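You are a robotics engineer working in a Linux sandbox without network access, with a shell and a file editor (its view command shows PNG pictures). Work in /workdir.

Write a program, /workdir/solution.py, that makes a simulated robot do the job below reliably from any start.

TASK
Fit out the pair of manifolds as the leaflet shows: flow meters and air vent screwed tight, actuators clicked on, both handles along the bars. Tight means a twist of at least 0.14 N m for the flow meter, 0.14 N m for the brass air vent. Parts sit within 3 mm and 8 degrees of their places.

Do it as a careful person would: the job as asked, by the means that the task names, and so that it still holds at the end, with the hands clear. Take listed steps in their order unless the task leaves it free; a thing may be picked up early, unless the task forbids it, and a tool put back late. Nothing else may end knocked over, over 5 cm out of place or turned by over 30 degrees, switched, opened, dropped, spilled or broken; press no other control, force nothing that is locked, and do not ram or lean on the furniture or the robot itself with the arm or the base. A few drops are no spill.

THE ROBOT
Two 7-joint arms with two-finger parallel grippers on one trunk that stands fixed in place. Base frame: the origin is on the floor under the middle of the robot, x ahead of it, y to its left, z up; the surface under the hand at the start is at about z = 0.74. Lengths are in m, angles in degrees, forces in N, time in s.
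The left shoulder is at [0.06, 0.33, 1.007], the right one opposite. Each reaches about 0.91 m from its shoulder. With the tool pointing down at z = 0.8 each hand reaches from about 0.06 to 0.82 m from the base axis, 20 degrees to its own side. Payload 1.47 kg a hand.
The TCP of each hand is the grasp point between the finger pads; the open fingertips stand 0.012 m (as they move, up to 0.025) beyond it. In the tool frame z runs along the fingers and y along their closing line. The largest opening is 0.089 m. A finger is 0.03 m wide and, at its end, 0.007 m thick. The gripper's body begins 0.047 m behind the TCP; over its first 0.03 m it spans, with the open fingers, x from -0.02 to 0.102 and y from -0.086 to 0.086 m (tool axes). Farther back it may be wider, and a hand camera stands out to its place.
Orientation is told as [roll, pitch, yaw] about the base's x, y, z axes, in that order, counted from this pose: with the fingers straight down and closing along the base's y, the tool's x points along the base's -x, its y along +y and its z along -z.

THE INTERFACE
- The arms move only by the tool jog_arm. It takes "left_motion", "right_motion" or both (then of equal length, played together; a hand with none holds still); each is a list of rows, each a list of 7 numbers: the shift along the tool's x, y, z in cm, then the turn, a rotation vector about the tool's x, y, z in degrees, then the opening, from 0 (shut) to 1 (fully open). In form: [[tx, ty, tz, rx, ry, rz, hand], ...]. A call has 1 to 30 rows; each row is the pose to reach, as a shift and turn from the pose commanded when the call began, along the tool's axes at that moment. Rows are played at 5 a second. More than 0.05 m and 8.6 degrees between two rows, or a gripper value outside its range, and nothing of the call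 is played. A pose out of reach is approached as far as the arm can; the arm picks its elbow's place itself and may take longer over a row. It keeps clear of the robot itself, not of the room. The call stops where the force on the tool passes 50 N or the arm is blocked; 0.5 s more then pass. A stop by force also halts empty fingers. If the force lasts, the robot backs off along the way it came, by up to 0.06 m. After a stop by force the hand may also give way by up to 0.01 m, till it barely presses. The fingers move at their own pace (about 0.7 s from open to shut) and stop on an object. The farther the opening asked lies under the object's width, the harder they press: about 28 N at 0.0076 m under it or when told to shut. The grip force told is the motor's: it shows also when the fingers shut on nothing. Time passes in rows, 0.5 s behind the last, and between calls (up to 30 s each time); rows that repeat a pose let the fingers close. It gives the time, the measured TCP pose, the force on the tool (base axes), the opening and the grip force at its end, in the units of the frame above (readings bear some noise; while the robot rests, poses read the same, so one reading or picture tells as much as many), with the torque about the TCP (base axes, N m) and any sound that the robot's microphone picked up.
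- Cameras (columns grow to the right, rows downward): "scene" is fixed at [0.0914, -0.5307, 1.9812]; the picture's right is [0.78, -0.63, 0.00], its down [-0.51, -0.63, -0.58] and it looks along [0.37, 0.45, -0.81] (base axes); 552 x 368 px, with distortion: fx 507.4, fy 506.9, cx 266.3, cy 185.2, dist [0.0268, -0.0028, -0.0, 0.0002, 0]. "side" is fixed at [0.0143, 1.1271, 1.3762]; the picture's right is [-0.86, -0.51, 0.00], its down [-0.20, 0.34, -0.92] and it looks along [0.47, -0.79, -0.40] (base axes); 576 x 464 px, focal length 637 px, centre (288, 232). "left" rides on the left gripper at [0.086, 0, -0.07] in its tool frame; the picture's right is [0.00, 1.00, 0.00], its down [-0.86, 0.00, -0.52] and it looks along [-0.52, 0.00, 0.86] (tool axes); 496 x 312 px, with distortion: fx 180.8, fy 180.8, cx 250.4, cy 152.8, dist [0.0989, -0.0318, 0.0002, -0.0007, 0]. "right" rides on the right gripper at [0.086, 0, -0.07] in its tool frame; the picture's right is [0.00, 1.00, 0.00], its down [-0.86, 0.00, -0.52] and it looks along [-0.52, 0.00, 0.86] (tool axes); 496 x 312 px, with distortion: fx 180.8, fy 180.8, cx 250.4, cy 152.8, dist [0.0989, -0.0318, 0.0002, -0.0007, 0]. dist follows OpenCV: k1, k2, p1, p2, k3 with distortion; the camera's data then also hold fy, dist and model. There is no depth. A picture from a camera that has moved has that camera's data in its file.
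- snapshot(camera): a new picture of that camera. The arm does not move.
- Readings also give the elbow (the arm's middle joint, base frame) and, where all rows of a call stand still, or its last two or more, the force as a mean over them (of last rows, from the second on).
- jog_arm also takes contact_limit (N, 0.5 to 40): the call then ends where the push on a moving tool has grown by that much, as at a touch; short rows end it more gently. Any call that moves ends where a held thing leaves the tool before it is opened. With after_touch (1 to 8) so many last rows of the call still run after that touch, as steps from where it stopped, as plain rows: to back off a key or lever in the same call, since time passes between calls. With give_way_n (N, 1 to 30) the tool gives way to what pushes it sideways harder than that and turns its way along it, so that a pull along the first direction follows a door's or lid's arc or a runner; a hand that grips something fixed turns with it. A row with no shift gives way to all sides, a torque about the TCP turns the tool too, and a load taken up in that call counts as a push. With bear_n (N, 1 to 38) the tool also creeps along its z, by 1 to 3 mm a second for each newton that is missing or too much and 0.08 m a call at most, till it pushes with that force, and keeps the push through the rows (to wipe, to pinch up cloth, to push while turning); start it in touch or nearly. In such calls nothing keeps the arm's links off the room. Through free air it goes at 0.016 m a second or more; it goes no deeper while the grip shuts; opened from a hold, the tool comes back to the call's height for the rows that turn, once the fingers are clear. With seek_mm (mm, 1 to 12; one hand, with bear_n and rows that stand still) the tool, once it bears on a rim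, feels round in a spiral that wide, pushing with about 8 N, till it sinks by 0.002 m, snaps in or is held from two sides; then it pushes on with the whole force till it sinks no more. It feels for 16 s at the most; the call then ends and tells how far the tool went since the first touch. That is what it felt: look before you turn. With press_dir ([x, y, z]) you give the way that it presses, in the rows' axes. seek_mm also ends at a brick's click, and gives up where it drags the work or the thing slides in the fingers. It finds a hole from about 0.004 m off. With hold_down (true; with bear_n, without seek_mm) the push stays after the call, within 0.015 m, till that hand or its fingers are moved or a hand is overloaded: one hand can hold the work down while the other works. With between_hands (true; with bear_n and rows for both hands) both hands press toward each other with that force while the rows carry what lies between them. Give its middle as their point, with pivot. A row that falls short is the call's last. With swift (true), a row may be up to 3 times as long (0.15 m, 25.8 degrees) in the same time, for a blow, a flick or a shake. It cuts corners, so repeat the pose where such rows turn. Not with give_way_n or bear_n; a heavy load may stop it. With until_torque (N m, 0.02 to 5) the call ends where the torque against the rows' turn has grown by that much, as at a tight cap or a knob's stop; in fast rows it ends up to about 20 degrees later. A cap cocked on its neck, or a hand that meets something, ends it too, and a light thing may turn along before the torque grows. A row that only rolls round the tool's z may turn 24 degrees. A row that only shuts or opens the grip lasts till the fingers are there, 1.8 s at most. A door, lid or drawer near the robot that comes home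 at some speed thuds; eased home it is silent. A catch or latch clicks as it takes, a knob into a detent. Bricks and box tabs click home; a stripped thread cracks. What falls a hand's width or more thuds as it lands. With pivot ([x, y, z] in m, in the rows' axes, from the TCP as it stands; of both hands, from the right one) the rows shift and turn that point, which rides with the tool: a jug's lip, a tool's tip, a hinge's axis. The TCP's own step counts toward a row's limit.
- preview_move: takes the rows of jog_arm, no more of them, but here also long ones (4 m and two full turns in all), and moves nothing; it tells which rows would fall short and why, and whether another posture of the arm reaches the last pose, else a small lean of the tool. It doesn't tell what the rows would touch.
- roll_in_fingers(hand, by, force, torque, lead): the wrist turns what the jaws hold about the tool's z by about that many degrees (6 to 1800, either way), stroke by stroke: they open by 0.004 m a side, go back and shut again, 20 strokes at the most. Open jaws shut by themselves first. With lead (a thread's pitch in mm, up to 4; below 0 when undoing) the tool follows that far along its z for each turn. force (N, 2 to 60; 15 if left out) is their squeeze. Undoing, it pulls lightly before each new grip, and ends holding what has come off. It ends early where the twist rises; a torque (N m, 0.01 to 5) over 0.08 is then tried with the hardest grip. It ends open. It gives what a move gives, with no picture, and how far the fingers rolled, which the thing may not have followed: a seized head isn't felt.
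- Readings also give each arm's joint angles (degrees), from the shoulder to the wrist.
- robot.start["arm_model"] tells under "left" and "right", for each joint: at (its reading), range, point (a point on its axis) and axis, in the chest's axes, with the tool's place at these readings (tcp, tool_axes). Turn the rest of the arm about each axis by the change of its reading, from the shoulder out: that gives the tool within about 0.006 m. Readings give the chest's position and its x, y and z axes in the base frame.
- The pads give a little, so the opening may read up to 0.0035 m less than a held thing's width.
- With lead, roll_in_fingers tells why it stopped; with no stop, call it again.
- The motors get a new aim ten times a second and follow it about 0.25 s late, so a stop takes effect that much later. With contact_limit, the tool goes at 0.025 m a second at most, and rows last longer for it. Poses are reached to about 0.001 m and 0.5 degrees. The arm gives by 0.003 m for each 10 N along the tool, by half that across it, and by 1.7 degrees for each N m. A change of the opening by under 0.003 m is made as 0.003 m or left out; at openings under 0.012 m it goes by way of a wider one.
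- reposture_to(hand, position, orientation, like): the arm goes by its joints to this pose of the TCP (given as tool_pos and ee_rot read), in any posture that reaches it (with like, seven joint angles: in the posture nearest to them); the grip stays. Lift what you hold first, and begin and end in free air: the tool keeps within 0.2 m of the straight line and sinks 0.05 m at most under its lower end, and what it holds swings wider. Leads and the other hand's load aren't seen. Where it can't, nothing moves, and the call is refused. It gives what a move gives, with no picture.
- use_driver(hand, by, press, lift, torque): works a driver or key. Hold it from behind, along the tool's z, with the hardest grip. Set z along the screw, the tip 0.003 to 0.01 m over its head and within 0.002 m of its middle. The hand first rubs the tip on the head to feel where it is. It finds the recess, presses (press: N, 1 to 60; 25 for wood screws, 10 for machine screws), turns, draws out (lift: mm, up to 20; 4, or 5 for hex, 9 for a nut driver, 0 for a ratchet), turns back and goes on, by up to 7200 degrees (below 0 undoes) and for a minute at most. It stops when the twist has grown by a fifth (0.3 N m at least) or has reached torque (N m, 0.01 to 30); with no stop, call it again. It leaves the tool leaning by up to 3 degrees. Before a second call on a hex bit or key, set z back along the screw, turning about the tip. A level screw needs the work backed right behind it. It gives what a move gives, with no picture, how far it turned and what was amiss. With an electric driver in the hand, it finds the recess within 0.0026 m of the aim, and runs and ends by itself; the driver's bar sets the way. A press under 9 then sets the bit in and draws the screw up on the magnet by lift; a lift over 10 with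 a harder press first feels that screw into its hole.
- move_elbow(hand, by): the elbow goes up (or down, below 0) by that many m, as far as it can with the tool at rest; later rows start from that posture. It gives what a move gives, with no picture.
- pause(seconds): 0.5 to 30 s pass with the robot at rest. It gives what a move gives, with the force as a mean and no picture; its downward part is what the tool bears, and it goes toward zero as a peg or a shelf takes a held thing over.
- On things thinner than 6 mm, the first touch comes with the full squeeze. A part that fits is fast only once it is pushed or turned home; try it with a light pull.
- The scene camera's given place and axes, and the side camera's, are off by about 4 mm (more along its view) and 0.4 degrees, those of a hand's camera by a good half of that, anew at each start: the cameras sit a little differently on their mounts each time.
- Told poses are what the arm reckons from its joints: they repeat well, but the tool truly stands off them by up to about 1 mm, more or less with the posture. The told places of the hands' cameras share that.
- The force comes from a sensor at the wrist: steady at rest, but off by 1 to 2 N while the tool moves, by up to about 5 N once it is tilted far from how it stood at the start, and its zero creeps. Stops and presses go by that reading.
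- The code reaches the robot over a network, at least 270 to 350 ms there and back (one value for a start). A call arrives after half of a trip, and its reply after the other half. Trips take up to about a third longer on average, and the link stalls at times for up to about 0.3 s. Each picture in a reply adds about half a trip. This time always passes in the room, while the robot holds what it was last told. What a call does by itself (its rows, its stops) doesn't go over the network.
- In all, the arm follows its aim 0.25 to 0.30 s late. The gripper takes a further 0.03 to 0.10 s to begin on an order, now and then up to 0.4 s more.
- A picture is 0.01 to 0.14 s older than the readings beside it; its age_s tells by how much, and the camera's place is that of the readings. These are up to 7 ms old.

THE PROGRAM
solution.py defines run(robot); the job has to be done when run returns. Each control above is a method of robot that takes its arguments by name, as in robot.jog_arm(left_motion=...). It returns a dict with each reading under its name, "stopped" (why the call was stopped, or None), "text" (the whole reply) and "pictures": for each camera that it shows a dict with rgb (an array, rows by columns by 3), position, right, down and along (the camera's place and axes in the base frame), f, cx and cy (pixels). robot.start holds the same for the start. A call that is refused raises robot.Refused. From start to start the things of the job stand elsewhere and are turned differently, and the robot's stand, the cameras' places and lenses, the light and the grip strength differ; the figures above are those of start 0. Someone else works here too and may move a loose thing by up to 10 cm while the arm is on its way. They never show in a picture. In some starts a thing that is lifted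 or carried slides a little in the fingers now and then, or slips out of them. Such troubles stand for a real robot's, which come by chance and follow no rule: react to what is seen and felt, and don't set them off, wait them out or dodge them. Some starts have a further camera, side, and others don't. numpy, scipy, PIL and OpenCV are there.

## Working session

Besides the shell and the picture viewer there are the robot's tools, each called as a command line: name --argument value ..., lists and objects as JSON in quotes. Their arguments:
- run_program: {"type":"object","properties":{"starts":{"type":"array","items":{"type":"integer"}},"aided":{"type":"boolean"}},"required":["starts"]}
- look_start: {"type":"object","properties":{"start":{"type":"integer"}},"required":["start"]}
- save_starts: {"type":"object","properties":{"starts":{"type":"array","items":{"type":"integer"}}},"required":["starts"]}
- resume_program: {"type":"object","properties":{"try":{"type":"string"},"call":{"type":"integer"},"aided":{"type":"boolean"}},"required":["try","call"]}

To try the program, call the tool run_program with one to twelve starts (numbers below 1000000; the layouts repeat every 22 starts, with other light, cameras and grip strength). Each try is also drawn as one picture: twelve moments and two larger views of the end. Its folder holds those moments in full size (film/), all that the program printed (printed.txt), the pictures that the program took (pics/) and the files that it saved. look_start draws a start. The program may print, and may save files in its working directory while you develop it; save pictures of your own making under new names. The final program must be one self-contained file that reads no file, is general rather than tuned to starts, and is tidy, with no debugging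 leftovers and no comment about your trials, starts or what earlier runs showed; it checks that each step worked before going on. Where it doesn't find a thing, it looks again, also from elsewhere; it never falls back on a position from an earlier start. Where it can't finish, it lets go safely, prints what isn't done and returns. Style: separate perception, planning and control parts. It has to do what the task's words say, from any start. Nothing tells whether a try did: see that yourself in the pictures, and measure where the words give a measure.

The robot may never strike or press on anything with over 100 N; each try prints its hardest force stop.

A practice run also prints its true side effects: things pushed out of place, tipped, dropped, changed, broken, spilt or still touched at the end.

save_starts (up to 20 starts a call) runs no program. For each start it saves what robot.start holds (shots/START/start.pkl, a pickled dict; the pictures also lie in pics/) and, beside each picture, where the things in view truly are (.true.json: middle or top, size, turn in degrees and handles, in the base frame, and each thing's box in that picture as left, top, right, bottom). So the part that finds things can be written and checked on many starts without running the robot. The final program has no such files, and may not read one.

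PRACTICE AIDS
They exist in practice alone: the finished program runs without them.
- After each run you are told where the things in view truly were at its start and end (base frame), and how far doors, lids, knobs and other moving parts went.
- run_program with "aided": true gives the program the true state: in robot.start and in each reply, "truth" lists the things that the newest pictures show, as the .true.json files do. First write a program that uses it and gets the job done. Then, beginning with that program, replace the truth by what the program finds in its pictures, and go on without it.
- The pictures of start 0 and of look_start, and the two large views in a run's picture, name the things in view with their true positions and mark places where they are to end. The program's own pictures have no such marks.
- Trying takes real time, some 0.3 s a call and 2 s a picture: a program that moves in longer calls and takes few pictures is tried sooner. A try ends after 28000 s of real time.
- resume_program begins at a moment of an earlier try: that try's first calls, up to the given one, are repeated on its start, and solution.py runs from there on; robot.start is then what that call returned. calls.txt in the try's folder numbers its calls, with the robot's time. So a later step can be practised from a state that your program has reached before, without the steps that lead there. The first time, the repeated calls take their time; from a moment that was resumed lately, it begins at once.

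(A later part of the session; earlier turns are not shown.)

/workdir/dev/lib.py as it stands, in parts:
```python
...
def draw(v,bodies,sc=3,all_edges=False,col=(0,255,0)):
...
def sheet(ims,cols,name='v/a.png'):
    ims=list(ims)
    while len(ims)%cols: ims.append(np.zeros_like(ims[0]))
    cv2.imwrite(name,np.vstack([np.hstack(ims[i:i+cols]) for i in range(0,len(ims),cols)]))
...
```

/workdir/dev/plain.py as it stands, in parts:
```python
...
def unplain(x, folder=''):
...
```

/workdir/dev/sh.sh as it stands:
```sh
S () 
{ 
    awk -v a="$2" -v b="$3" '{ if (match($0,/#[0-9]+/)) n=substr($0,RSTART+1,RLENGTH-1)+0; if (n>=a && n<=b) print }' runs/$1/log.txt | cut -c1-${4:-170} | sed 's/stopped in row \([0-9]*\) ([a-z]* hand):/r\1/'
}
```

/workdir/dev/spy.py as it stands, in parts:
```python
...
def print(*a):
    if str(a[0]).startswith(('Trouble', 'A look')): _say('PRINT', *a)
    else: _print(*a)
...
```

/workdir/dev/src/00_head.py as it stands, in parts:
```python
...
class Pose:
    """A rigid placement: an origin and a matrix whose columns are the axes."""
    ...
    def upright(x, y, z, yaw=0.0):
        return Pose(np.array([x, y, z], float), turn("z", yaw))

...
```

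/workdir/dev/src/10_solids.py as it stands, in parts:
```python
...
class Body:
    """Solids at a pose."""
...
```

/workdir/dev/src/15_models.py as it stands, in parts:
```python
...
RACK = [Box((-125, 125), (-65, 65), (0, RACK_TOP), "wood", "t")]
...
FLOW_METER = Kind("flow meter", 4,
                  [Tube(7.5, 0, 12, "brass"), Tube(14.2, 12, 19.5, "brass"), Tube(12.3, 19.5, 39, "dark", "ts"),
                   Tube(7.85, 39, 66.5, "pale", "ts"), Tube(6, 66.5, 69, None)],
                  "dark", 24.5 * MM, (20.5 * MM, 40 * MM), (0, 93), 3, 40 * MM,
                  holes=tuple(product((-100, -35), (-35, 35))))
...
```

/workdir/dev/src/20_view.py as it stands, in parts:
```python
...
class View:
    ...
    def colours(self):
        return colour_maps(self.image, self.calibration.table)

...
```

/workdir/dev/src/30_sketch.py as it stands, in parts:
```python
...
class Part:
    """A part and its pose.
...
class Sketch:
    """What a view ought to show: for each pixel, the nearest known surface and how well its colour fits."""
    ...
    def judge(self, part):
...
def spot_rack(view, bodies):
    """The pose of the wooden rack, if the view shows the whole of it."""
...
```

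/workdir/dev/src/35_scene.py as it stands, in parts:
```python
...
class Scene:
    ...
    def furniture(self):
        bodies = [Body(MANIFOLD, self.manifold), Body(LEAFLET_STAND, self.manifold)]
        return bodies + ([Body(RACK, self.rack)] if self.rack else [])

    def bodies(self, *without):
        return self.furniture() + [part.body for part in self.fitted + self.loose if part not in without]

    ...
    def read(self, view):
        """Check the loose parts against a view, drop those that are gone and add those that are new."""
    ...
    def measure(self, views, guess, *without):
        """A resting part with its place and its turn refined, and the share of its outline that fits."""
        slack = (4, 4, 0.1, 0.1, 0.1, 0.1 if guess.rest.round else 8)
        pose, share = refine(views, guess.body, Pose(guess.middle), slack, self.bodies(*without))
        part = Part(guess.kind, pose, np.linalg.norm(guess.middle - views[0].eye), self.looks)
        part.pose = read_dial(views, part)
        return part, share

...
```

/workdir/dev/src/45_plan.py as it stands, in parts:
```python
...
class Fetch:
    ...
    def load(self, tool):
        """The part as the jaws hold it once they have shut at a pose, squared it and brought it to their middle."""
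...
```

View /workdir/v/a.png

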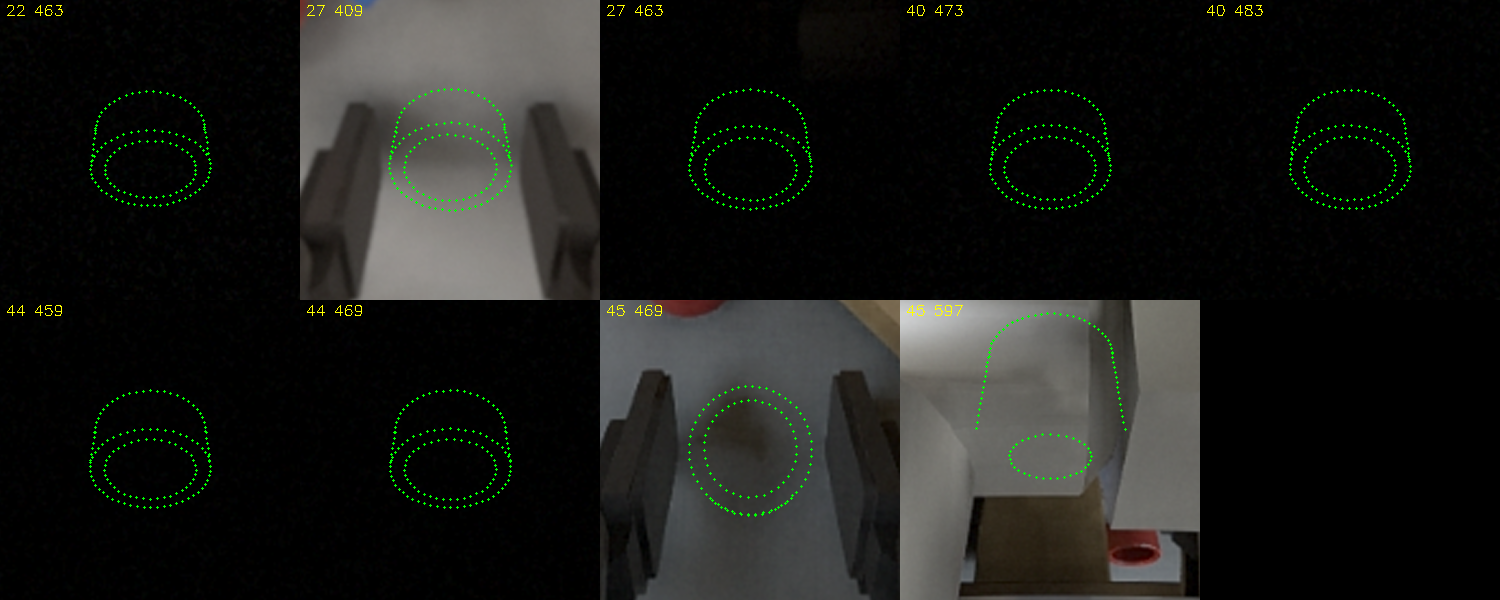

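```bash
cd /workdir; cat > /tmp/r6.py <<'E'
exec(open('/workdir/dev/lib.py').read())
ims=[]
for run,hi in [('028_start26',13),('028_start24',346),('028_start23',637)]:
  with open(f'runs/{run}/rec.pkl','rb') as f:
    got=None
    while True:
        try: name,n,args,res,T=pickle.load(f)
        except EOFError: break
        if name=='update' and n<=hi: got=args
  S,v=unplain(got,f'runs/{run}'); R=spot_rack(v,S.furniture()[:2]); print(run,R.at)
  ims.append(draw(v,[Body(RACK,R)],sc=1)); ims.append(cv2.cvtColor((v.colours['wood']*255).astype(np.uint8),cv2.COLOR_GRAY2BGR))
sheet(ims,2)
E
python /tmp/r6.py
```

```text
028_start26 [ 0.60939033 -0.32759901  0.74002291]
028_start24 [ 0.64649859 -0.31673551  0.74003254]
028_start23 [ 0.69102432 -0.33885702  0.74001139]
```

View /workdir/v/a.png

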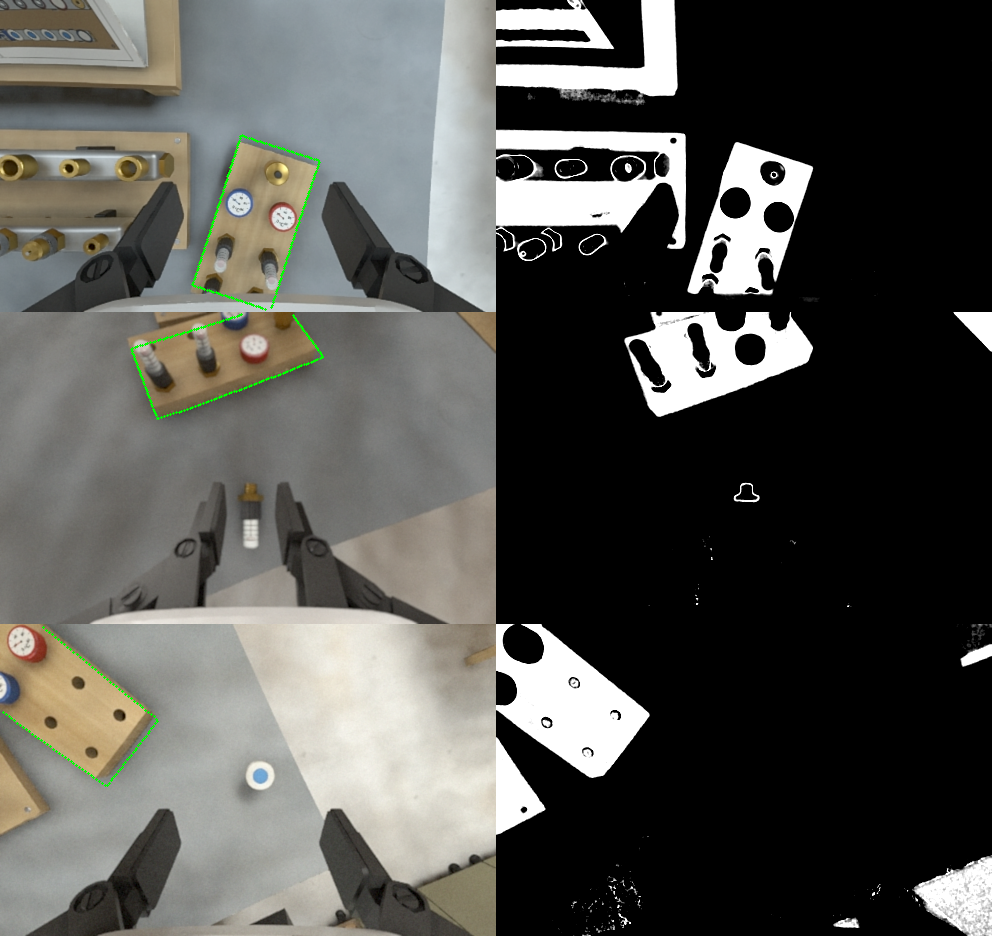

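```bash
cd /workdir; . dev/sh.sh; S 028_start25 2043 2066 140 | grep -vE "snapshot|update|leads" | head -22; echo; S 028_start25 3262 3285 150 | grep -vE "snapshot|update|leads"| head -14; echo;  S 028_start24 1483 1500 140 | grep -vE "snapshot|update|leads" | tail -9
```

```text
 * locate [705 99 836] missing 1 <lock ring [664 276 757] true-est [-0.2 0.0 -5.9] tilt 90/90.0 yaw -52/37> (2.5s)
===== lock ring 1 n2043 t4607 real3616
* fetch left lock ring [670.0 280.4 756.5] tilt90 lean0 spin120 rise2 shift0 back0 ROUGH STAGE (0.7s)
#2044 t4613 l jog2 [690.6 116.0 969.4] h45 l0 F [0.1, 0.6, 1.7] Tz -0.05 o37.7  
#2045 t4615 l jog9 [664.4 276.1 970.2] h-22 l0 F [0.0, 0.8, 1.2] Tz -0.05 o37.7 J-11,29,22,80,-11,73,-11 
#2046 t4617 l jog3 [664.6 276.4 857.2] h-22 l0 F [-0.1, 0.6, 1.4] Tz -0.05 o37.7  
* fetch left lock ring [670.1 280.5 756.5] tilt90 lean0 spin90 rise7 shift8 back0 ROUGH STAGE (0.8s)
#2048 t4621 l jog4 [670.1 269.0 858.6] h-51 l0 F [0.2, 0.9, 2.1] Tz -0.06 o23.7  
> take 
 #2049 t4622 l jog1 [669.2 270.0 857.2] h-51 l0 F [-0.1, 0.6, 1.8] Tz -0.06 o23.7  
 #2050 t4626 l jog13 con=7.0 [669.2 269.9 784.8] h-51 l0 F [0.1, 0.5, 1.6] Tz -0.06 o23.7 J-14,43,24,91,-21,51,-33 
 #2051 t4628 l jog1 [669.1 270.0 784.9] h-51 l0 F [0.0, 0.5, 1.5] Tz -0.06 o15.3  
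 #2052 t4630 l jog7 [669.5 269.3 858.0] h-51 l0 F [0.0, 0.5, 1.4] Tz -0.06 o15.3 J-15,36,26,88,-18,59,-35 
> set_down 
 #2053 t4632 l jog1 [669.6 269.2 880.1] h-51 l0 F [0.0, 0.5, 1.3] Tz -0.06 o15.3  
 #2054 t4634 l jog10 [510.6 570.1 879.7] h28 l0 F [0.0, 0.0, 1.5] Tz -0.05 o15.3 J-34,14,7,115,-2,52,1 
 #2055 t4636 l jog1 [510.7 570.5 874.4] h28 l0 F [0.1, 0.8, 1.6] Tz -0.05 o14.8  
 #2056 t4638 l jog13 con=7.0 [510.9 570.3 853.9] h28 l0 F [0.0, 0.5, 1.4] Tz -0.06 o14.8 J-34,16,6,117,-2,48,1 r6
 #2057 t4639 l jog1 [511.1 570.4 853.8] h28 l0 F [0.1, 0.6, 1.5] Tz -0.06 o24.4  
 #2058 t4640 l jog2 [510.4 570.5 874.7] h28 l0 F [-0.2, 0.4, 1.2] Tz -0.06 o24.4  heard: thud
 > search 
  #2059 t4642 l jog4 [487.0 558.1 946.8] h28 l28 F [0.0, 0.5, 1.8] Tz -0.07 o24.4  

#3263 t7926 l jog1 [616.1 177.6 939.3] h-16 l28 F [-0.3, 0.5, 1.4] Tz -0.04 o88.8  
#3264 t7930 l jog12 [713.7 162.9 939.9] h50 l0 F [-0.1, 0.6, 1.6] Tz -0.03 o88.8 J24,48,-20,54,14,81,58 
#3265 t7931 l jog2 [713.3 163.0 898.6] h50 l0 F [-0.2, 0.5, 1.5] Tz -0.02 o88.8  
* locate [705 153 806] missing 1 <red handle [564 493 750] true-est [-1.3 0.5 0.1] tilt 90/90.0 yaw -103/-103> (3.0s)
* fetch left red handle [576.2 490.7 749.9] tilt90 lean65 spin180 rise2 shift0 back0 (0.3s)
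> park 
 #3267 t7938 l jog11 [419.1 420.2 1030.3] h0 l0 F [0.3, 0.5, 1.5] Tz -0.03 o88.8 J20,-25,-28,127,-12,75,-3 
 #3268 t7940 l rep0 [419.9 420.1 1029.4] h0 l0 F [-0.3, 0.5, 1.0] Tz -0.03 o88.8 J-5,-21,-8,128,-3,74,-11 
#3269 t7942 l jog10 [553.0 495.5 880.5] h-13 l65 F [-0.3, 0.1, 0.8] Tz 0.02 o66.8 J71,-76,-90,146,42,-26,-117 
#3270 t7944 l jog1 [552.6 495.3 856.0] h-13 l65 F [-0.2, 0.0, 1.2] Tz 0.02 o66.8  
> take 
 #3271 t7944 l jog1 [552.7 495.8 856.6] h-13 l65 F [-0.2, 0.1, 1.2] Tz 0.01 o66.8  
 #3272 t7949 l jog15 con=7.0 [553.9 496.1 790.0] h-14 l65 F [0.2, 0.1, 1.9] Tz 0.0 o66.8 J73,-91,-103,143,30,-30,-125 r13 T
 #3273 t7950 l jog1 [553.1 495.9 790.9] h-13 l65 F [0.2, 0.2, 3.4] Tz -0.03 o66.8  

 #1494 t3488 l jog3 [461.1 514.5 856.2] h-65 l70 F [-2.5, 4.7, 0.1] Tz 0.07 o41.3  
 #1495 t3491 l jog13 con=7.0 [460.7 514.8 782.4] h-65 l70 F [-2.4, 5.1, 0.4] Tz 0.04 o41.3 J-13,53,-46,110,79,110,-163 
 #1496 t3495 l jog13 con=3.0 [461.0 514.9 768.2] h-65 l70 F [-2.4, 5.1, 1.5] Tz 0.04 o41.3 J-14,55,-44,109,79,110,-164 stopped in row 13 (le
 #1497 t3496 l jog1 [460.9 514.9 768.2] h-65 l70 F [-2.3, 5.0, 1.0] Tz 0.03 o49.9  
 #1498 t3499 l jog8 [460.4 515.1 856.8] h-65 l70 F [-2.2, 5.0, 0.8] Tz 0.02 o49.9 J-10,42,-50,113,74,112,-157 
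 > search 
  > park 
   #1499 t3503 l jog17 [420.2 419.7 1030.1] h-0 l0 F [0.2, 0.5, -1.3] Tz 0.02 o49.9 J79,59,-124,123,46,96,-57 
   #1500 t3507 l rep0 [420.1 420.5 1030.4] h0 l0 F [0.0, 0.0, -1.0] Tz 0.02 o49.9 J-5,-21,-8,127,-3,74,-11 
```

```bash
cd /workdir; cat >> dev/lib.py <<'E'
def raw(folder,names=None,lo=0,hi=1e9):
    with open(f'/workdir/runs/{folder}/rec.pkl','rb') as f:
        while True:
            try: name,n,args,res,truth=pickle.load(f)
            except (EOFError,pickle.UnpicklingError): return
            if (names is None or name in names) and lo<=n<=hi: yield name,n,unplain(args,f'/workdir/runs/{folder}'),unplain(res,f'/workdir/runs/{folder}'),truth
E
cat > /tmp/r7.py <<'E'
exec(open('/workdir/dev/lib.py').read())
ims=[]
name,n,(S,v),r,T=next(raw('028_start25',['leads'],50,55))
p=Part(FLOW_METER,Pose.upright(0.51,0.568,0.74)); print(Sketch(v,S.bodies()).judge(p))
g=lambda m: cv2.cvtColor((m*255).astype(np.uint8),cv2.COLOR_GRAY2BGR)
ims+=[draw(v,[],sc=1),g(v.colours['dark'])]
for name,n,(S,v),r,T in raw('028_start24',['update'],236,260):
    for p in S.loose:
        if p.stray:
            sk=Sketch(v,S.furniture()); m=sk.judge(p); print(n,m.gain,m.novelty,m.shown,m.agreement,S.measure([v],p,p)[1]); V=v;P=p
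ims+=[draw(V,[P.body],sc=1),g(V.colours['dark'])]
sheet(ims,2)
E
python /tmp/r7.py | cut -c1-60,200-500
```

```text
Match(part=Part(kind=Kind(name='flow meter', count=4, solidsube object at 0x7fecf3965710>, <__main__.Tube object at 0x7fecf3965780>], colour='dark', width=0.0245, band=(0.0205, 0.04), tilts=(0, 93), steady=3, hold=0.04, span=0.0, period=0.0, flank=None, holes=((-100, -35), (-100, 35), (-35, -35), (-35, 35))), pose=Pose(at=array([0.51 , 0.568, 0.74 ]), axes=ar
       [0., 1., 0.],
       [0., 0., 1.]])), range=inf, seen=0, stray=False), gai spill=np.float64(0.0))
240 687.1548856629609 0.4431645924107736 1.0 0.9432468559905
```

View /workdir/v/a.png

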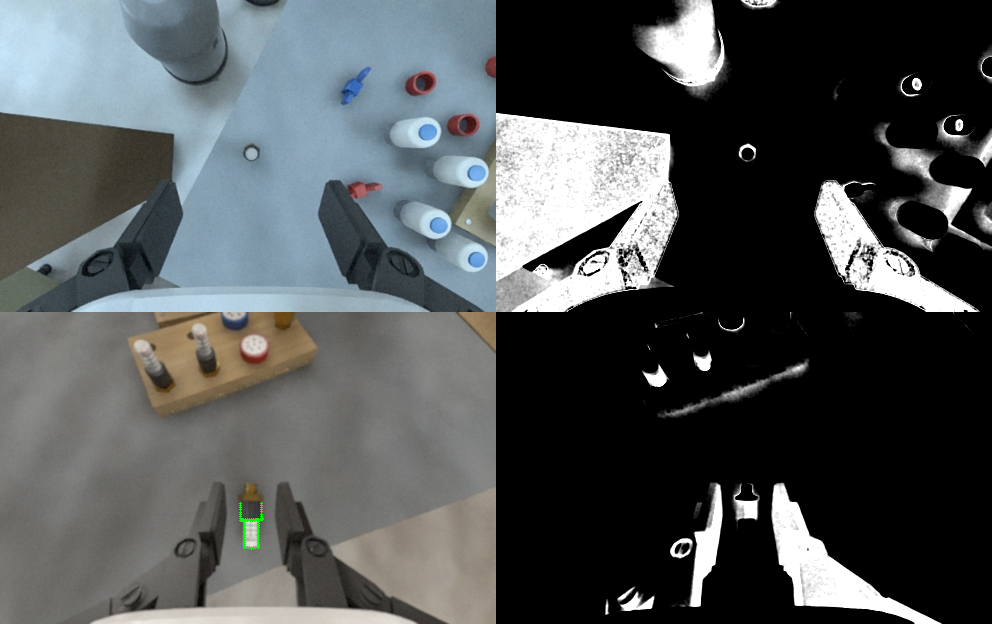

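```bash
cd /workdir; ls; wc -l dev/src/*.py; ls runs | tail -30
```

```text
dev
pics
runs
shots
solution.py
start0
v
    99 dev/src/00_head.py
   186 dev/src/10_solids.py
   190 dev/src/15_models.py
    49 dev/src/17_slots.py
   184 dev/src/20_view.py
    81 dev/src/25_manifold.py
   183 dev/src/30_sketch.py
   211 dev/src/35_scene.py
    40 dev/src/38_closeups.py
   164 dev/src/40_reach.py
   396 dev/src/45_plan.py
   227 dev/src/50_arm.py
   362 dev/src/60_job.py
  2372 total
023_start27
023_start36
023_start38
023_start40
023_start42
024_start23
025_start22
025_start25
025_start28
025_start31
025_start33
025_start35
025_start37
025_start41
027_start22
027_start27
027_start36
027_start40
027_start42
027_start44
027_start45
027_start46
027_start47
027_start48
028_start23
028_start24
028_start25
028_start26
028_start28
028_start29
```

```bash
cd /workdir; cat dev/src/00_head.py dev/src/10_solids.py dev/src/15_models.py dev/src/17_slots.py
```

```text
"""Fit out a pair of heating manifolds as their leaflet shows.

The file has five parts: shapes (what the things look like), perception,
planning, control and the job itself. Lengths are in metres and angles in
degrees unless a name says otherwise.
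"""
from dataclasses import dataclass, field, replace
from functools import cached_property, lru_cache, partial
from itertools import combinations, product

import cv2
import numpy as np
from scipy.ndimage import map_coordinates
from scipy.optimize import least_squares
from scipy.spatial.transform import Rotation

MM = 0.001
TABLE_Z = 0.74
UP = np.array([0.0, 0.0, 1.0])
TOOL_DOWN = np.diag([-1.0, 1.0, -1.0])


def turn_about(vector):
    """Rotation matrix of a rotation vector."""
    return cv2.Rodrigues(np.radians(np.asarray(vector, float)))[0]


def turn(axis, degrees):
    """Rotation matrix about the coordinate axis x, y or z."""
    return turn_about([degrees * (axis == name) for name in "xyz"])


def turn_vector(matrix):
    return Rotation.from_matrix(matrix).as_rotvec(degrees=True)


def squared(columns):
    """The rotation matrix nearest to three roughly perpendicular unit vectors."""
    u, _, vt = np.linalg.svd(np.array(columns, float).T)
    return u @ vt


def wrap(degrees, period=360.0):
    """The equivalent angle that lies nearest to zero."""
    return (degrees + period / 2) % period - period / 2


def bearing(vector):
    """Direction of a vector seen from above."""
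    return float(np.degrees(np.arctan2(vector[1], vector[0])))


@dataclass(frozen=True)
class Pose:
    """A rigid placement: an origin and a matrix whose columns are the axes."""
    at: np.ndarray
    axes: np.ndarray = field(default_factory=lambda: np.eye(3))

    @staticmethod
    def upright(x, y, z, yaw=0.0):
        return Pose(np.array([x, y, z], float), turn("z", yaw))

    def apply(self, points):
        return np.asarray(points) @ self.axes.T + self.at

    def local(self, points):
        return (np.asarray(points) - self.at) @ self.axes

    def __matmul__(self, other):
        return Pose(self.apply(other.at), self.axes @ other.axes)

    def inverse(self):
        return Pose(-self.at @ self.axes, self.axes.T)

    def moved(self, shift):
        return Pose(self.at + np.asarray(shift), self.axes)

    def spun(self, rotation, about):
        """This pose after a rotation about a point, both in the outer frame."""
        return Pose(about + rotation @ (self.at - about), rotation @ self.axes)

    def raised(self, height):
        return self.moved(UP * height)

    def near(self, other, distance, degrees):
        change = self.inverse() @ other
        return np.linalg.norm(change.at) < distance and np.linalg.norm(turn_vector(change.axes)) < degrees

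    @property
    def yaw(self):
        return bearing(self.axes[:, 0])

    @property
    def tilt(self):
        return float(np.degrees(np.arccos(np.clip(self.axes[2, 2], -1, 1))))


ORIGIN = Pose(np.zeros(3))


# ======================================================================
# Shapes
# ======================================================================

CORNERS = np.array(list(product((-1.0, 1.0), repeat=3)))


def slab_span(origin, direction, half):
    """Ray parameters between which a coordinate lies within half of zero."""
    direction = np.where(np.abs(direction) < 1e-12, 1e-12, direction)
    a, b = (-half - origin) / direction, (half - origin) / direction
    return np.minimum(a, b), np.maximum(a, b)


def circle_span(origin, directions, radius):
    """Ray parameters between which rays are within radius of the z axis."""
    a = (directions[:, :2] ** 2).sum(1) + 1e-18
    b = directions[:, :2] @ origin[:2]
    disc = b * b - a * (origin[:2] @ origin[:2] - radius ** 2)
    root = np.sqrt(np.maximum(disc, 0))
    return (np.where(disc > 0, (-b - root) / a, np.inf),
            np.where(disc > 0, (-b + root) / a, -np.inf))


def circle(radius, z, step):
    angle = np.linspace(0, 2 * np.pi, max(8, int(2 * np.pi * radius / step)), endpoint=False)
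    return np.c_[radius * np.cos(angle), radius * np.sin(angle), np.full_like(angle, z)]


class Tube:
    """A cylinder along z, possibly bored. Sizes are given in millimetres.

    edges names the outlines that are crisp enough to measure by: t for the
    top rim, b for the bottom rim, s for the sides and i for the bore's rim.
    """

    def __init__(self, radius, z0, z1, colour, edges="", bore=0.0, at=(0, 0)):
        self.half = np.array([radius, radius, (z1 - z0) / 2]) * MM
        self.pose = Pose(np.array([at[0], at[1], (z0 + z1) / 2]) * MM)
        self.bore, self.colour, self.edges = bore * MM, colour, edges

    def first_hit(self, origin, directions, grow=0.0):
        origin = origin - self.pose.at
        near, far = slab_span(origin[2], directions[:, 2], self.half[2] + grow)
        enter, leave = circle_span(origin, directions, self.half[0] + grow)
        near, far = np.maximum(near, enter), np.minimum(far, leave)
        if self.bore:
            enter, leave = circle_span(origin, directions, self.bore - grow)
            near = np.where((enter <= near) & (near < leave), leave, near)
        return np.where((near < far) & (far > 0), near, np.inf)

    def distance(self, points):
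        points = points - self.pose.at
        out = np.hypot(points[..., 0], points[..., 1]) - self.half[0]
        up = np.abs(points[..., 2]) - self.half[2]
        return np.hypot(np.maximum(out, 0), np.maximum(up, 0)) + np.minimum(np.maximum(out, up), 0)

    def outline(self, eye, step):
        """Points on the measurable outlines and the outlines' directions there."""
        radius, _, top = self.half
        points, tangents = [np.zeros((0, 3))], [np.zeros((0, 3))]
        for key, size, z in (("t", radius, top), ("b", radius, -top), ("i", self.bore, top)):
            if key in self.edges:
                points.append(circle(size, z, step))
                tangents.append(np.cross(UP, points[-1]) / size)
        eye = eye - self.pose.at
        away = np.hypot(eye[0], eye[1])
        if "s" in self.edges and away > radius * 1.2:
            z = np.arange(step / 2 - top, top, step)
            for side in (-1, 1):
                angle = np.arctan2(eye[1], eye[0]) + side * np.arccos(radius / away)
                points.append(np.c_[np.tile(radius * np.array([np.cos(angle), np.sin(angle)]), (len(z), 1)), z])
                tangents.append(np.tile(UP, (len(z), 1)))
        return np.vstack(points) + self.pose.at, np.vstack(tangents)

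    def surface(self, step):
        """Points that cover the wall."""
        radius, _, top = self.half
        levels = np.linspace(-top, top, int(np.ceil(2 * top / step)) + 1)
        return np.vstack([circle(radius, z, step) for z in levels]) + self.pose.at


class Box:
    """A box between limits given in millimetres, pitched or rolled about its middle.

    edges is t to measure by the top face's outline and a for all edges.
    """

    def __init__(self, xs, ys, zs, colour, edges="", pitch=0.0, roll=0.0):
        limits = np.sort(np.array([xs, ys, zs], float), axis=1) * MM
        self.half = (limits[:, 1] - limits[:, 0]) / 2
        self.pose = Pose(limits.mean(1), turn_about([roll, pitch, 0]))
        self.colour, self.edges = colour, edges

    def first_hit(self, origin, directions, grow=0.0):
        near, far = slab_span(self.pose.local(origin), directions @ self.pose.axes, self.half + grow)
        near, far = near.max(1), far.min(1)
        return np.where((near < far) & (far > 0), near, np.inf)

    def distance(self, points):
        out = np.abs(self.pose.local(points)) - self.half
        return np.linalg.norm(np.maximum(out, 0), axis=-1) + np.minimum(out.max(-1), 0)

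    def lines(self):
        """The ends of the measurable edges."""
        ends = [(a, b) for a, b in combinations(CORNERS, 2) if (a != b).sum() == 1 and (self.edges == "a" or a[2] + b[2] > 0)]
        return self.pose.apply(np.array(ends) * self.half)

    def outline(self, eye, step):
        """Points on the measurable edges and the edges' directions there."""
        points, tangents = [], []
        for start, end in self.lines():
            length = np.linalg.norm(end - start)
            count = max(1, int(length / step))
            points.append(start + np.outer((np.arange(count) + 0.5) / count, end - start))
            tangents.append(np.tile((end - start) / length, (count, 1)))
        return np.vstack(points), np.vstack(tangents)

    def surface(self, step):
        """Points that cover the faces."""
        runs = [np.linspace(-h, h, int(np.ceil(2 * h / step)) + 1) for h in self.half]
        grid = np.stack(np.meshgrid(*runs, indexing="ij"), -1).reshape(-1, 3)
        return self.pose.apply(grid[(np.abs(grid) >= self.half - 1e-9).any(1)])


class Plate(Box):
    """A flat piece across y with a convex outline, whose corners are given as x and z in millimetres."""

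    def __init__(self, corners, thickness, colour):
        corners = np.insert(np.array(corners, float), 1, 0, axis=1)
        xs, _, zs = zip(corners.min(0), corners.max(0))
        super().__init__(xs, (-thickness / 2, thickness / 2), zs, colour, "a")
        self.corners = corners * MM
        normals = np.cross(np.roll(self.corners, -1, axis=0) - self.corners, [0, 1, 0])
        outward = np.sign(((self.corners - self.corners.mean(0)) * normals).sum(1))
        self.normals = normals * (outward / np.linalg.norm(normals, axis=1))[:, None]

    def first_hit(self, origin, directions, grow=0.0):
        near, far = slab_span(origin[1], directions[:, 1], self.half[1] + grow)
        rates = directions @ self.normals.T + 1e-12
        meets = (((self.corners - origin) * self.normals).sum(1) + grow) / rates
        near = np.maximum(near, np.where(rates < 0, meets, -np.inf).max(1))
        far = np.minimum(far, np.where(rates > 0, meets, np.inf).min(1))
        return np.where((near < far) & (far > 0), near, np.inf)

    def lines(self):
        faces = [self.corners + [0, side * self.half[1], 0] for side in (-1, 1)]
        return [*zip(*faces), *(line for face in faces for line in zip(face, np.roll(face, -1, axis=0)))]


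@dataclass(frozen=True)
class Body:
    """Solids at a pose."""
    solids: list
    pose: Pose

    def hits(self, eye, directions, grow=0.0):
        """For each solid and ray, the ray parameter of the first hit."""
        eye, directions = self.pose.local(eye), directions @ self.pose.axes
        return np.array([solid.first_hit(eye, directions, grow) for solid in self.solids])

    def hides(self, eye, points, grow):
        return (self.hits(eye, points - eye, grow) < 1).any(0)

    def distance(self, points):
        points = self.pose.local(points)
        return np.min([solid.distance(points) for solid in self.solids], axis=0)

    def outline(self, eye, step):
        """Unhidden outline points and their directions, in the body's frame."""
        parts = [solid.outline(self.pose.local(eye), step) for solid in self.solids if solid.edges]
        points, tangents = (np.vstack(column) for column in zip(*parts))
        seen = ~self.hides(eye, self.pose.apply(points), -0.3 * MM)
        return points[seen], tangents[seen]

    def corners(self):
        """The corners of boxes round the solids."""
        return self.pose.apply(np.vstack([solid.pose.apply(CORNERS * solid.half) for solid in self.solids]))

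    def surface(self, step):
        return self.pose.apply(np.vstack([solid.surface(step) for solid in self.solids]))

    def pieces(self):
        return [Body([solid], self.pose) for solid in self.solids]



OPEN = 0.0887


def tip_reach(opening):
    """How far the fingertips stand beyond the TCP; they swing on a parallel linkage."""
    return float(np.sqrt(0.055 ** 2 - (opening / 2 - 0.0089) ** 2)) - 0.03004


def finger_solids(opening):
    """The fingers and their links in the tool frame."""
    gap, tip, solids = opening / 2 / MM, tip_reach(opening) / MM, []
    knuckle = np.array([gap + 12, tip - 47])
    elbow = np.array([np.interp(gap, (0, 24, 44), (45, 66, 79)), np.interp(gap, (0, 24, 44), (-43, -52, -66))])
    (y, z), length = (knuckle + elbow) / 2, np.linalg.norm(elbow - knuckle) / 2
    for side in (-1, 1):
        solids += [Box((-15.5, 15.5), (side * gap, side * (gap + 7)), (tip - 40, tip), "dark"),
                   Box((-7.5, 7.5), (side * gap, side * (gap + 13.5)), (tip - 40, tip - 8), "dark"),
                   Box((-13, 13), (side * (gap + 3), side * (gap + 18)), (tip - 54, tip - 39), "dark"),
                   Box((-13, 13), (side * (gap / 2 + 6), side * (22 + 0.8 * gap)), (-50, tip - 54), "dark"),
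                   Box((-6.5, 6.5), (side * (y - length), side * (y + length + 4)), (z - 7, z + 7), "dark",
                       roll=side * bearing(elbow - knuckle)),
                   Box((-6.5, 6.5), (side * 45, side * (elbow[0] + 6)), (elbow[1] - 22, elbow[1] + 2), "dark")]
    return solids


CAMERA = Pose(np.array([85.5, 0.0, -70.4]) * MM, turn("y", -31.13) @ turn("z", 90))
PALM = Box((-22, 28), (-50, 50), (-60, -47), "pale")
WRIST = [*(Box((-13.5 + 0.16 * z, 24 - 0.1 * z), (-50.5, 50.5), (z, z + 18), "pale") for z in range(-150, -77, 18)),
         Tube(38, -180, -150, "pale"),
         Tube(50, -300, -180, "pale"),
         Box((-56, -25), (-16, 16), (-118, -82), "dark"),
         Box((30, 90), (-6, 6), (-111, -99), "dark", pitch=-30),
         Box((79.5, 103.5), (-12, 12), (-92.5, -68.5), "dark", pitch=-31)]
FOREARM = [Tube(38, -40, 86, "pale"), Box((0, 150), (-36, 36), (-36, 62), "pale")]

FLOW_X, RETURN_X = 50, -50
CIRCUIT_YS = (90, 30, -30, -90)
POCKET_Y, VENT_Y, STEM_Y = -150, -210, 160
BAR_TOPS = {FLOW_X: 92.5, RETURN_X: 67.5}
PORT_TOP, SEAT_TOP, POCKET_HEIGHT, STEM_HEIGHT, BOARD_TOP = 107.0, 90.3, 14.0, 25.3, 12.5


def manifold_solids():
    """The two bars on their board. The origin lies on the table amid the circuits; y runs along the bars."""
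    solids = [Box((-94, 94), (-237, 207), (0, BOARD_TOP), "wood")]
    solids += [Tube(4, BOARD_TOP, 14.8, "pale", "t", at=(x, y)) for x in (-82.2, 82.2) for y in (195.5, -225)]
    for y in (*CIRCUIT_YS, VENT_Y):
        solids += [Tube(13.8, BAR_TOPS[FLOW_X], PORT_TOP, "brass", "tsb", 9.5, (FLOW_X, y)),
                   Tube(9.6, BAR_TOPS[FLOW_X], PORT_TOP - 1.4, None, "i", 8.67, (FLOW_X, y))]
    for y in CIRCUIT_YS:
        solids += [Tube(11.9, 80, SEAT_TOP, "brass", "ts", at=(RETURN_X, y)),
                   Tube(1.86, SEAT_TOP, 95.4, "pale", "t", at=(RETURN_X, y)),
                   Tube(15.8, 74, 78.2, "pale", "t", at=(RETURN_X, y)),
                   Tube(17, 67, 74, "brass", at=(RETURN_X, y))]
    for x, end, colour in ((FLOW_X, -228, "red"), (RETURN_X, -168, "blue")):
        top = BAR_TOPS[x]
        solids += [Box((x - 16, x + 16), (end, 188), (top - 33, top - 0.5), "pale"),
                   Box((x - 13, x + 13), (end - 8, end), (top - 30, top - 3), "brass"),
                   Box((x - 19, x + 19), (104, 117), (top - 36, top + 3), colour),
                   Box((x - 20, x + 20), (178, 194), (top - 35, top + 2), "pale"),
                   *(Box((x - 20, x + 20), (y - 8, y + 8), (BOARD_TOP, top - 33), None) for y in (125, -120)),
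                   Tube(11, top - 2, top + 15, "pale", at=(x, STEM_Y)),
                   Box((x - 4.5, x + 4.5), (STEM_Y - 4.5, STEM_Y + 4.5), (top + 15.3, top + STEM_HEIGHT), "brass", "a"),
                   Tube(9.92, top, top + POCKET_HEIGHT, "brass", "tsib", 4.5, (x, POCKET_Y))]
    return solids


MANIFOLD = manifold_solids()
LEAFLET_STAND = [Box((146, 390), (-254, 223), (72, 90), "wood", "t"),
                 Box((156, 380), (-224, -186), (0, 72), "wood"),
                 Box((156, 380), (155, 193), (0, 72), "wood"),
                 Box((235.7, 241.7), (-226, 196), (73, 379), None, pitch=28)]
RACK_TOP, RACK_HOLE = 22.0, 11.5
NEEDLE, DIAL_HEIGHT = 66.5, 27.6 * MM
RACK = [Box((-125, 125), (-65, 65), (0, RACK_TOP), "wood", "t")]


@dataclass(frozen=True, eq=False)
class Kind:
    """A sort of part. Its frame has the origin at its foot and z along its axis.

    colour is the colour that it is found by, unless it has fallen and has a
    flank of another one. While it stands, the jaws take it between the heights
    of band and read width. tilts are the angles at which its axis comes to
    rest, and from a tilt up to steady it rights itself. Once it has fallen,
    the jaws take it at the height hold, and across its wings if it has a span.
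    It looks the same again after a turn by period about its axis; 0 stands for
    a round part. holes are its places in the rack, in millimetres.
    """
    name: str
    count: int
    solids: list
    colour: str
    width: float
    band: tuple
    tilts: tuple
    steady: float
    hold: float
    span: float = 0.0
    period: float = 0.0
    flank: str = None
    holes: tuple = ()

    @cached_property
    def points(self):
        return Body(self.solids, ORIGIN).surface(6 * MM)

    @cached_property
    def centre(self):
        return UP * self.points[:, 2].max() / 2

    @cached_property
    def rests(self):
        return [Rest(self, tilt) for tilt in self.tilts]

    def settles(self, tilt):
        """The tilt at which the part comes to rest when it is let go at a tilt."""
        return 0 if tilt <= self.steady else min(self.tilts[1:], key=lambda rest: abs(rest - tilt))


@dataclass(frozen=True, eq=False)
class Rest:
    """One way in which a part rests on a level top.

    Its ground frame is upright, on that top, right under where the jaws take the part.
    """
    kind: Kind
    tilt: float

    @cached_property
    def pose(self):
        """The part's pose in the ground frame."""
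        axes = turn("y", self.tilt) @ turn("z", 90 * bool(self.tilt and self.kind.span))
        return Pose(-np.array([axes[0, 2] * self.kind.hold, 0, (self.kind.points @ axes[2]).min()]), axes)

    @property
    def colour(self):
        return self.kind.flank if self.tilt and self.kind.flank else self.kind.colour

    @cached_property
    def mark(self):
        """The middle of the part's largest piece in that colour."""
        return max((s for s in self.kind.solids if s.colour == self.colour), key=lambda s: s.half.prod()).pose.at

    @property
    def round(self):
        """Whether the jaws can take the part from every side."""
        return self.tilt in (0, 180) and not self.kind.span

    def ground(self, pose):
        """The ground frame of a part at a pose."""
        pointer = 0 if self.tilt in (0, 180) else 2
        axes = turn("z", bearing(pose.axes[:, pointer]) - bearing(self.pose.axes[:, pointer]))
        return Pose(pose.apply(UP * self.kind.hold) - axes @ self.pose.apply(UP * self.kind.hold), axes)


def thermometer(colour):
    solids = [Tube(3.5, 0, 14, "pale"), Tube(21, 14, 27, colour, "sb"), Tube(17.3, 26, 27.6, "pale", "t")]
    return Kind(f"{colour} thermometer", 1, solids, colour, 42 * MM, (15 * MM, 27 * MM), (0, 39, 90, 180), 3, 21 * MM,
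                period=360.0, holes=((35, -35), (35, 35)))


def handle(colour):
    wing = np.array([(9.5, 2.5), (28.5, 8.7), (28.5, 24.5), (16.8, 24.5), (9.5, 14.5)])
    solids = [Box((-10, 10), (-10, 10), (0, 15), colour, "a"), Box((-8, 8), (-8, 8), (13, 17), colour, "t"),
              Plate(wing, 6.7, colour), Plate(wing * [-1, 1], 6.7, colour)]
    return Kind(f"{colour} handle", 1, solids, colour, 20 * MM, (1.5 * MM, 11 * MM), (0, 90, 123, 180), 30, 12 * MM,
                span=58 * MM, period=180.0)


FLOW_METER = Kind("flow meter", 4,
                  [Tube(7.5, 0, 12, "brass"), Tube(14.2, 12, 19.5, "brass"), Tube(12.3, 19.5, 39, "dark", "ts"),
                   Tube(7.85, 39, 66.5, "pale", "ts"), Tube(6, 66.5, 69, None)],
                  "dark", 24.5 * MM, (20.5 * MM, 40 * MM), (0, 93), 3, 40 * MM,
                  holes=tuple(product((-100, -35), (-35, 35))))
VENT = Kind("air vent", 1,
            [Tube(7.5, 0, 12, "brass", "s"), Tube(12, 12, 21, "brass"), Tube(15.7, 21, 56.6, "brass", "tsb"),
             Tube(10, 56.6, 60, "brass"), Tube(4.9, 60, 67, "dark", "ts")],
            "brass", 31.6 * MM, (24 * MM, 56 * MM), (0, 90), 3, 42 * MM, holes=((105, 0),))
RING = Kind("lock ring", 4, [Tube(16.6, 0, 14.5, "red", "tsbi", 12.6)],
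            "red", 32.8 * MM, (0, 15 * MM), (0, 90), 45, 15 * MM)
ACTUATOR = Kind("actuator", 4,
                [Tube(18, 0, 17.2, None), Tube(21, 17.2, 47.8, "pale", "sb"), Tube(19, 47.8, 51, "pale"),
                 Tube(11, 48, 52.2, "blue", "t")],
                "blue", 41.5 * MM, (19 * MM, 47 * MM), (0, 90, 180), 18, 36 * MM, flank="pale")
BLUE_THERMOMETER, RED_THERMOMETER = thermometer("blue"), thermometer("red")
BLUE_HANDLE, RED_HANDLE = handle("blue"), handle("red")
KINDS = (FLOW_METER, VENT, RING, ACTUATOR, BLUE_THERMOMETER, RED_THERMOMETER, BLUE_HANDLE, RED_HANDLE)


@dataclass(eq=False)
class Slot:
    """The place of one part on the manifold.

    place is the part's final pose in the manifold's frame. The heights count
    from there: at top its foot clears all that it has to pass over, and at
    rest it stops until it is fastened. Within leeway of that it is past every
    rim. push is the force in newtons with which it may feel its way in.
    """
    name: str
    kind: Kind
    place: Pose
    top: float
    rest: float = 0.0
    leeway: float = 4.5 * MM
    push: float = 8.0
    fastening: str = None
    base: "Slot" = None
    part: "Part" = None
    done: bool = False


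def leaflet():
    """The slots in the order of the leaflet's steps."""
    def slot(name, kind, x, y, final, top, rest, yaw=0, **more):
        heights = ((height - final) * MM for height in (top, rest))
        return Slot(name, kind, Pose.upright(x * MM, y * MM, final * MM, yaw), *heights, **more)

    def port(name, kind, y):
        return slot(name, kind, FLOW_X, y, 94.7, PORT_TOP, 101.0, leeway=2.8 * MM, fastening="thread")

    def sunk(kind, x, y, height, depth, yaw, **more):
        mouth = BAR_TOPS[x] + height
        return slot(kind.name, kind, x, y, mouth - depth, mouth, mouth - depth, yaw, **more)

    circuits = list(enumerate(CIRCUIT_YS, 1))
    meters = {n: port(f"flow meter {n}", FLOW_METER, y) for n, y in circuits}
    return [*meters.values(),
            port("air vent", VENT, VENT_Y),
            *(slot(f"lock ring {n}", RING, FLOW_X, y, 115.0, 163.7, 115.0, base=meters[n])
              for n, y in circuits[::-1]),
            *(slot(f"actuator {n}", ACTUATOR, RETURN_X, y, 83.0, 95.4, 84.5, leeway=2.8 * MM, fastening="click")
              for n, y in circuits[::-1]),
            sunk(BLUE_THERMOMETER, RETURN_X, POCKET_Y, POCKET_HEIGHT, 12.5, 0, push=4.0),
            sunk(RED_THERMOMETER, FLOW_X, POCKET_Y, POCKET_HEIGHT, 12.5, 0, push=4.0),
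            sunk(BLUE_HANDLE, RETURN_X, STEM_Y, STEM_HEIGHT, 9.8, 90),
            sunk(RED_HANDLE, FLOW_X, STEM_Y, STEM_HEIGHT, 9.8, 90)]
```

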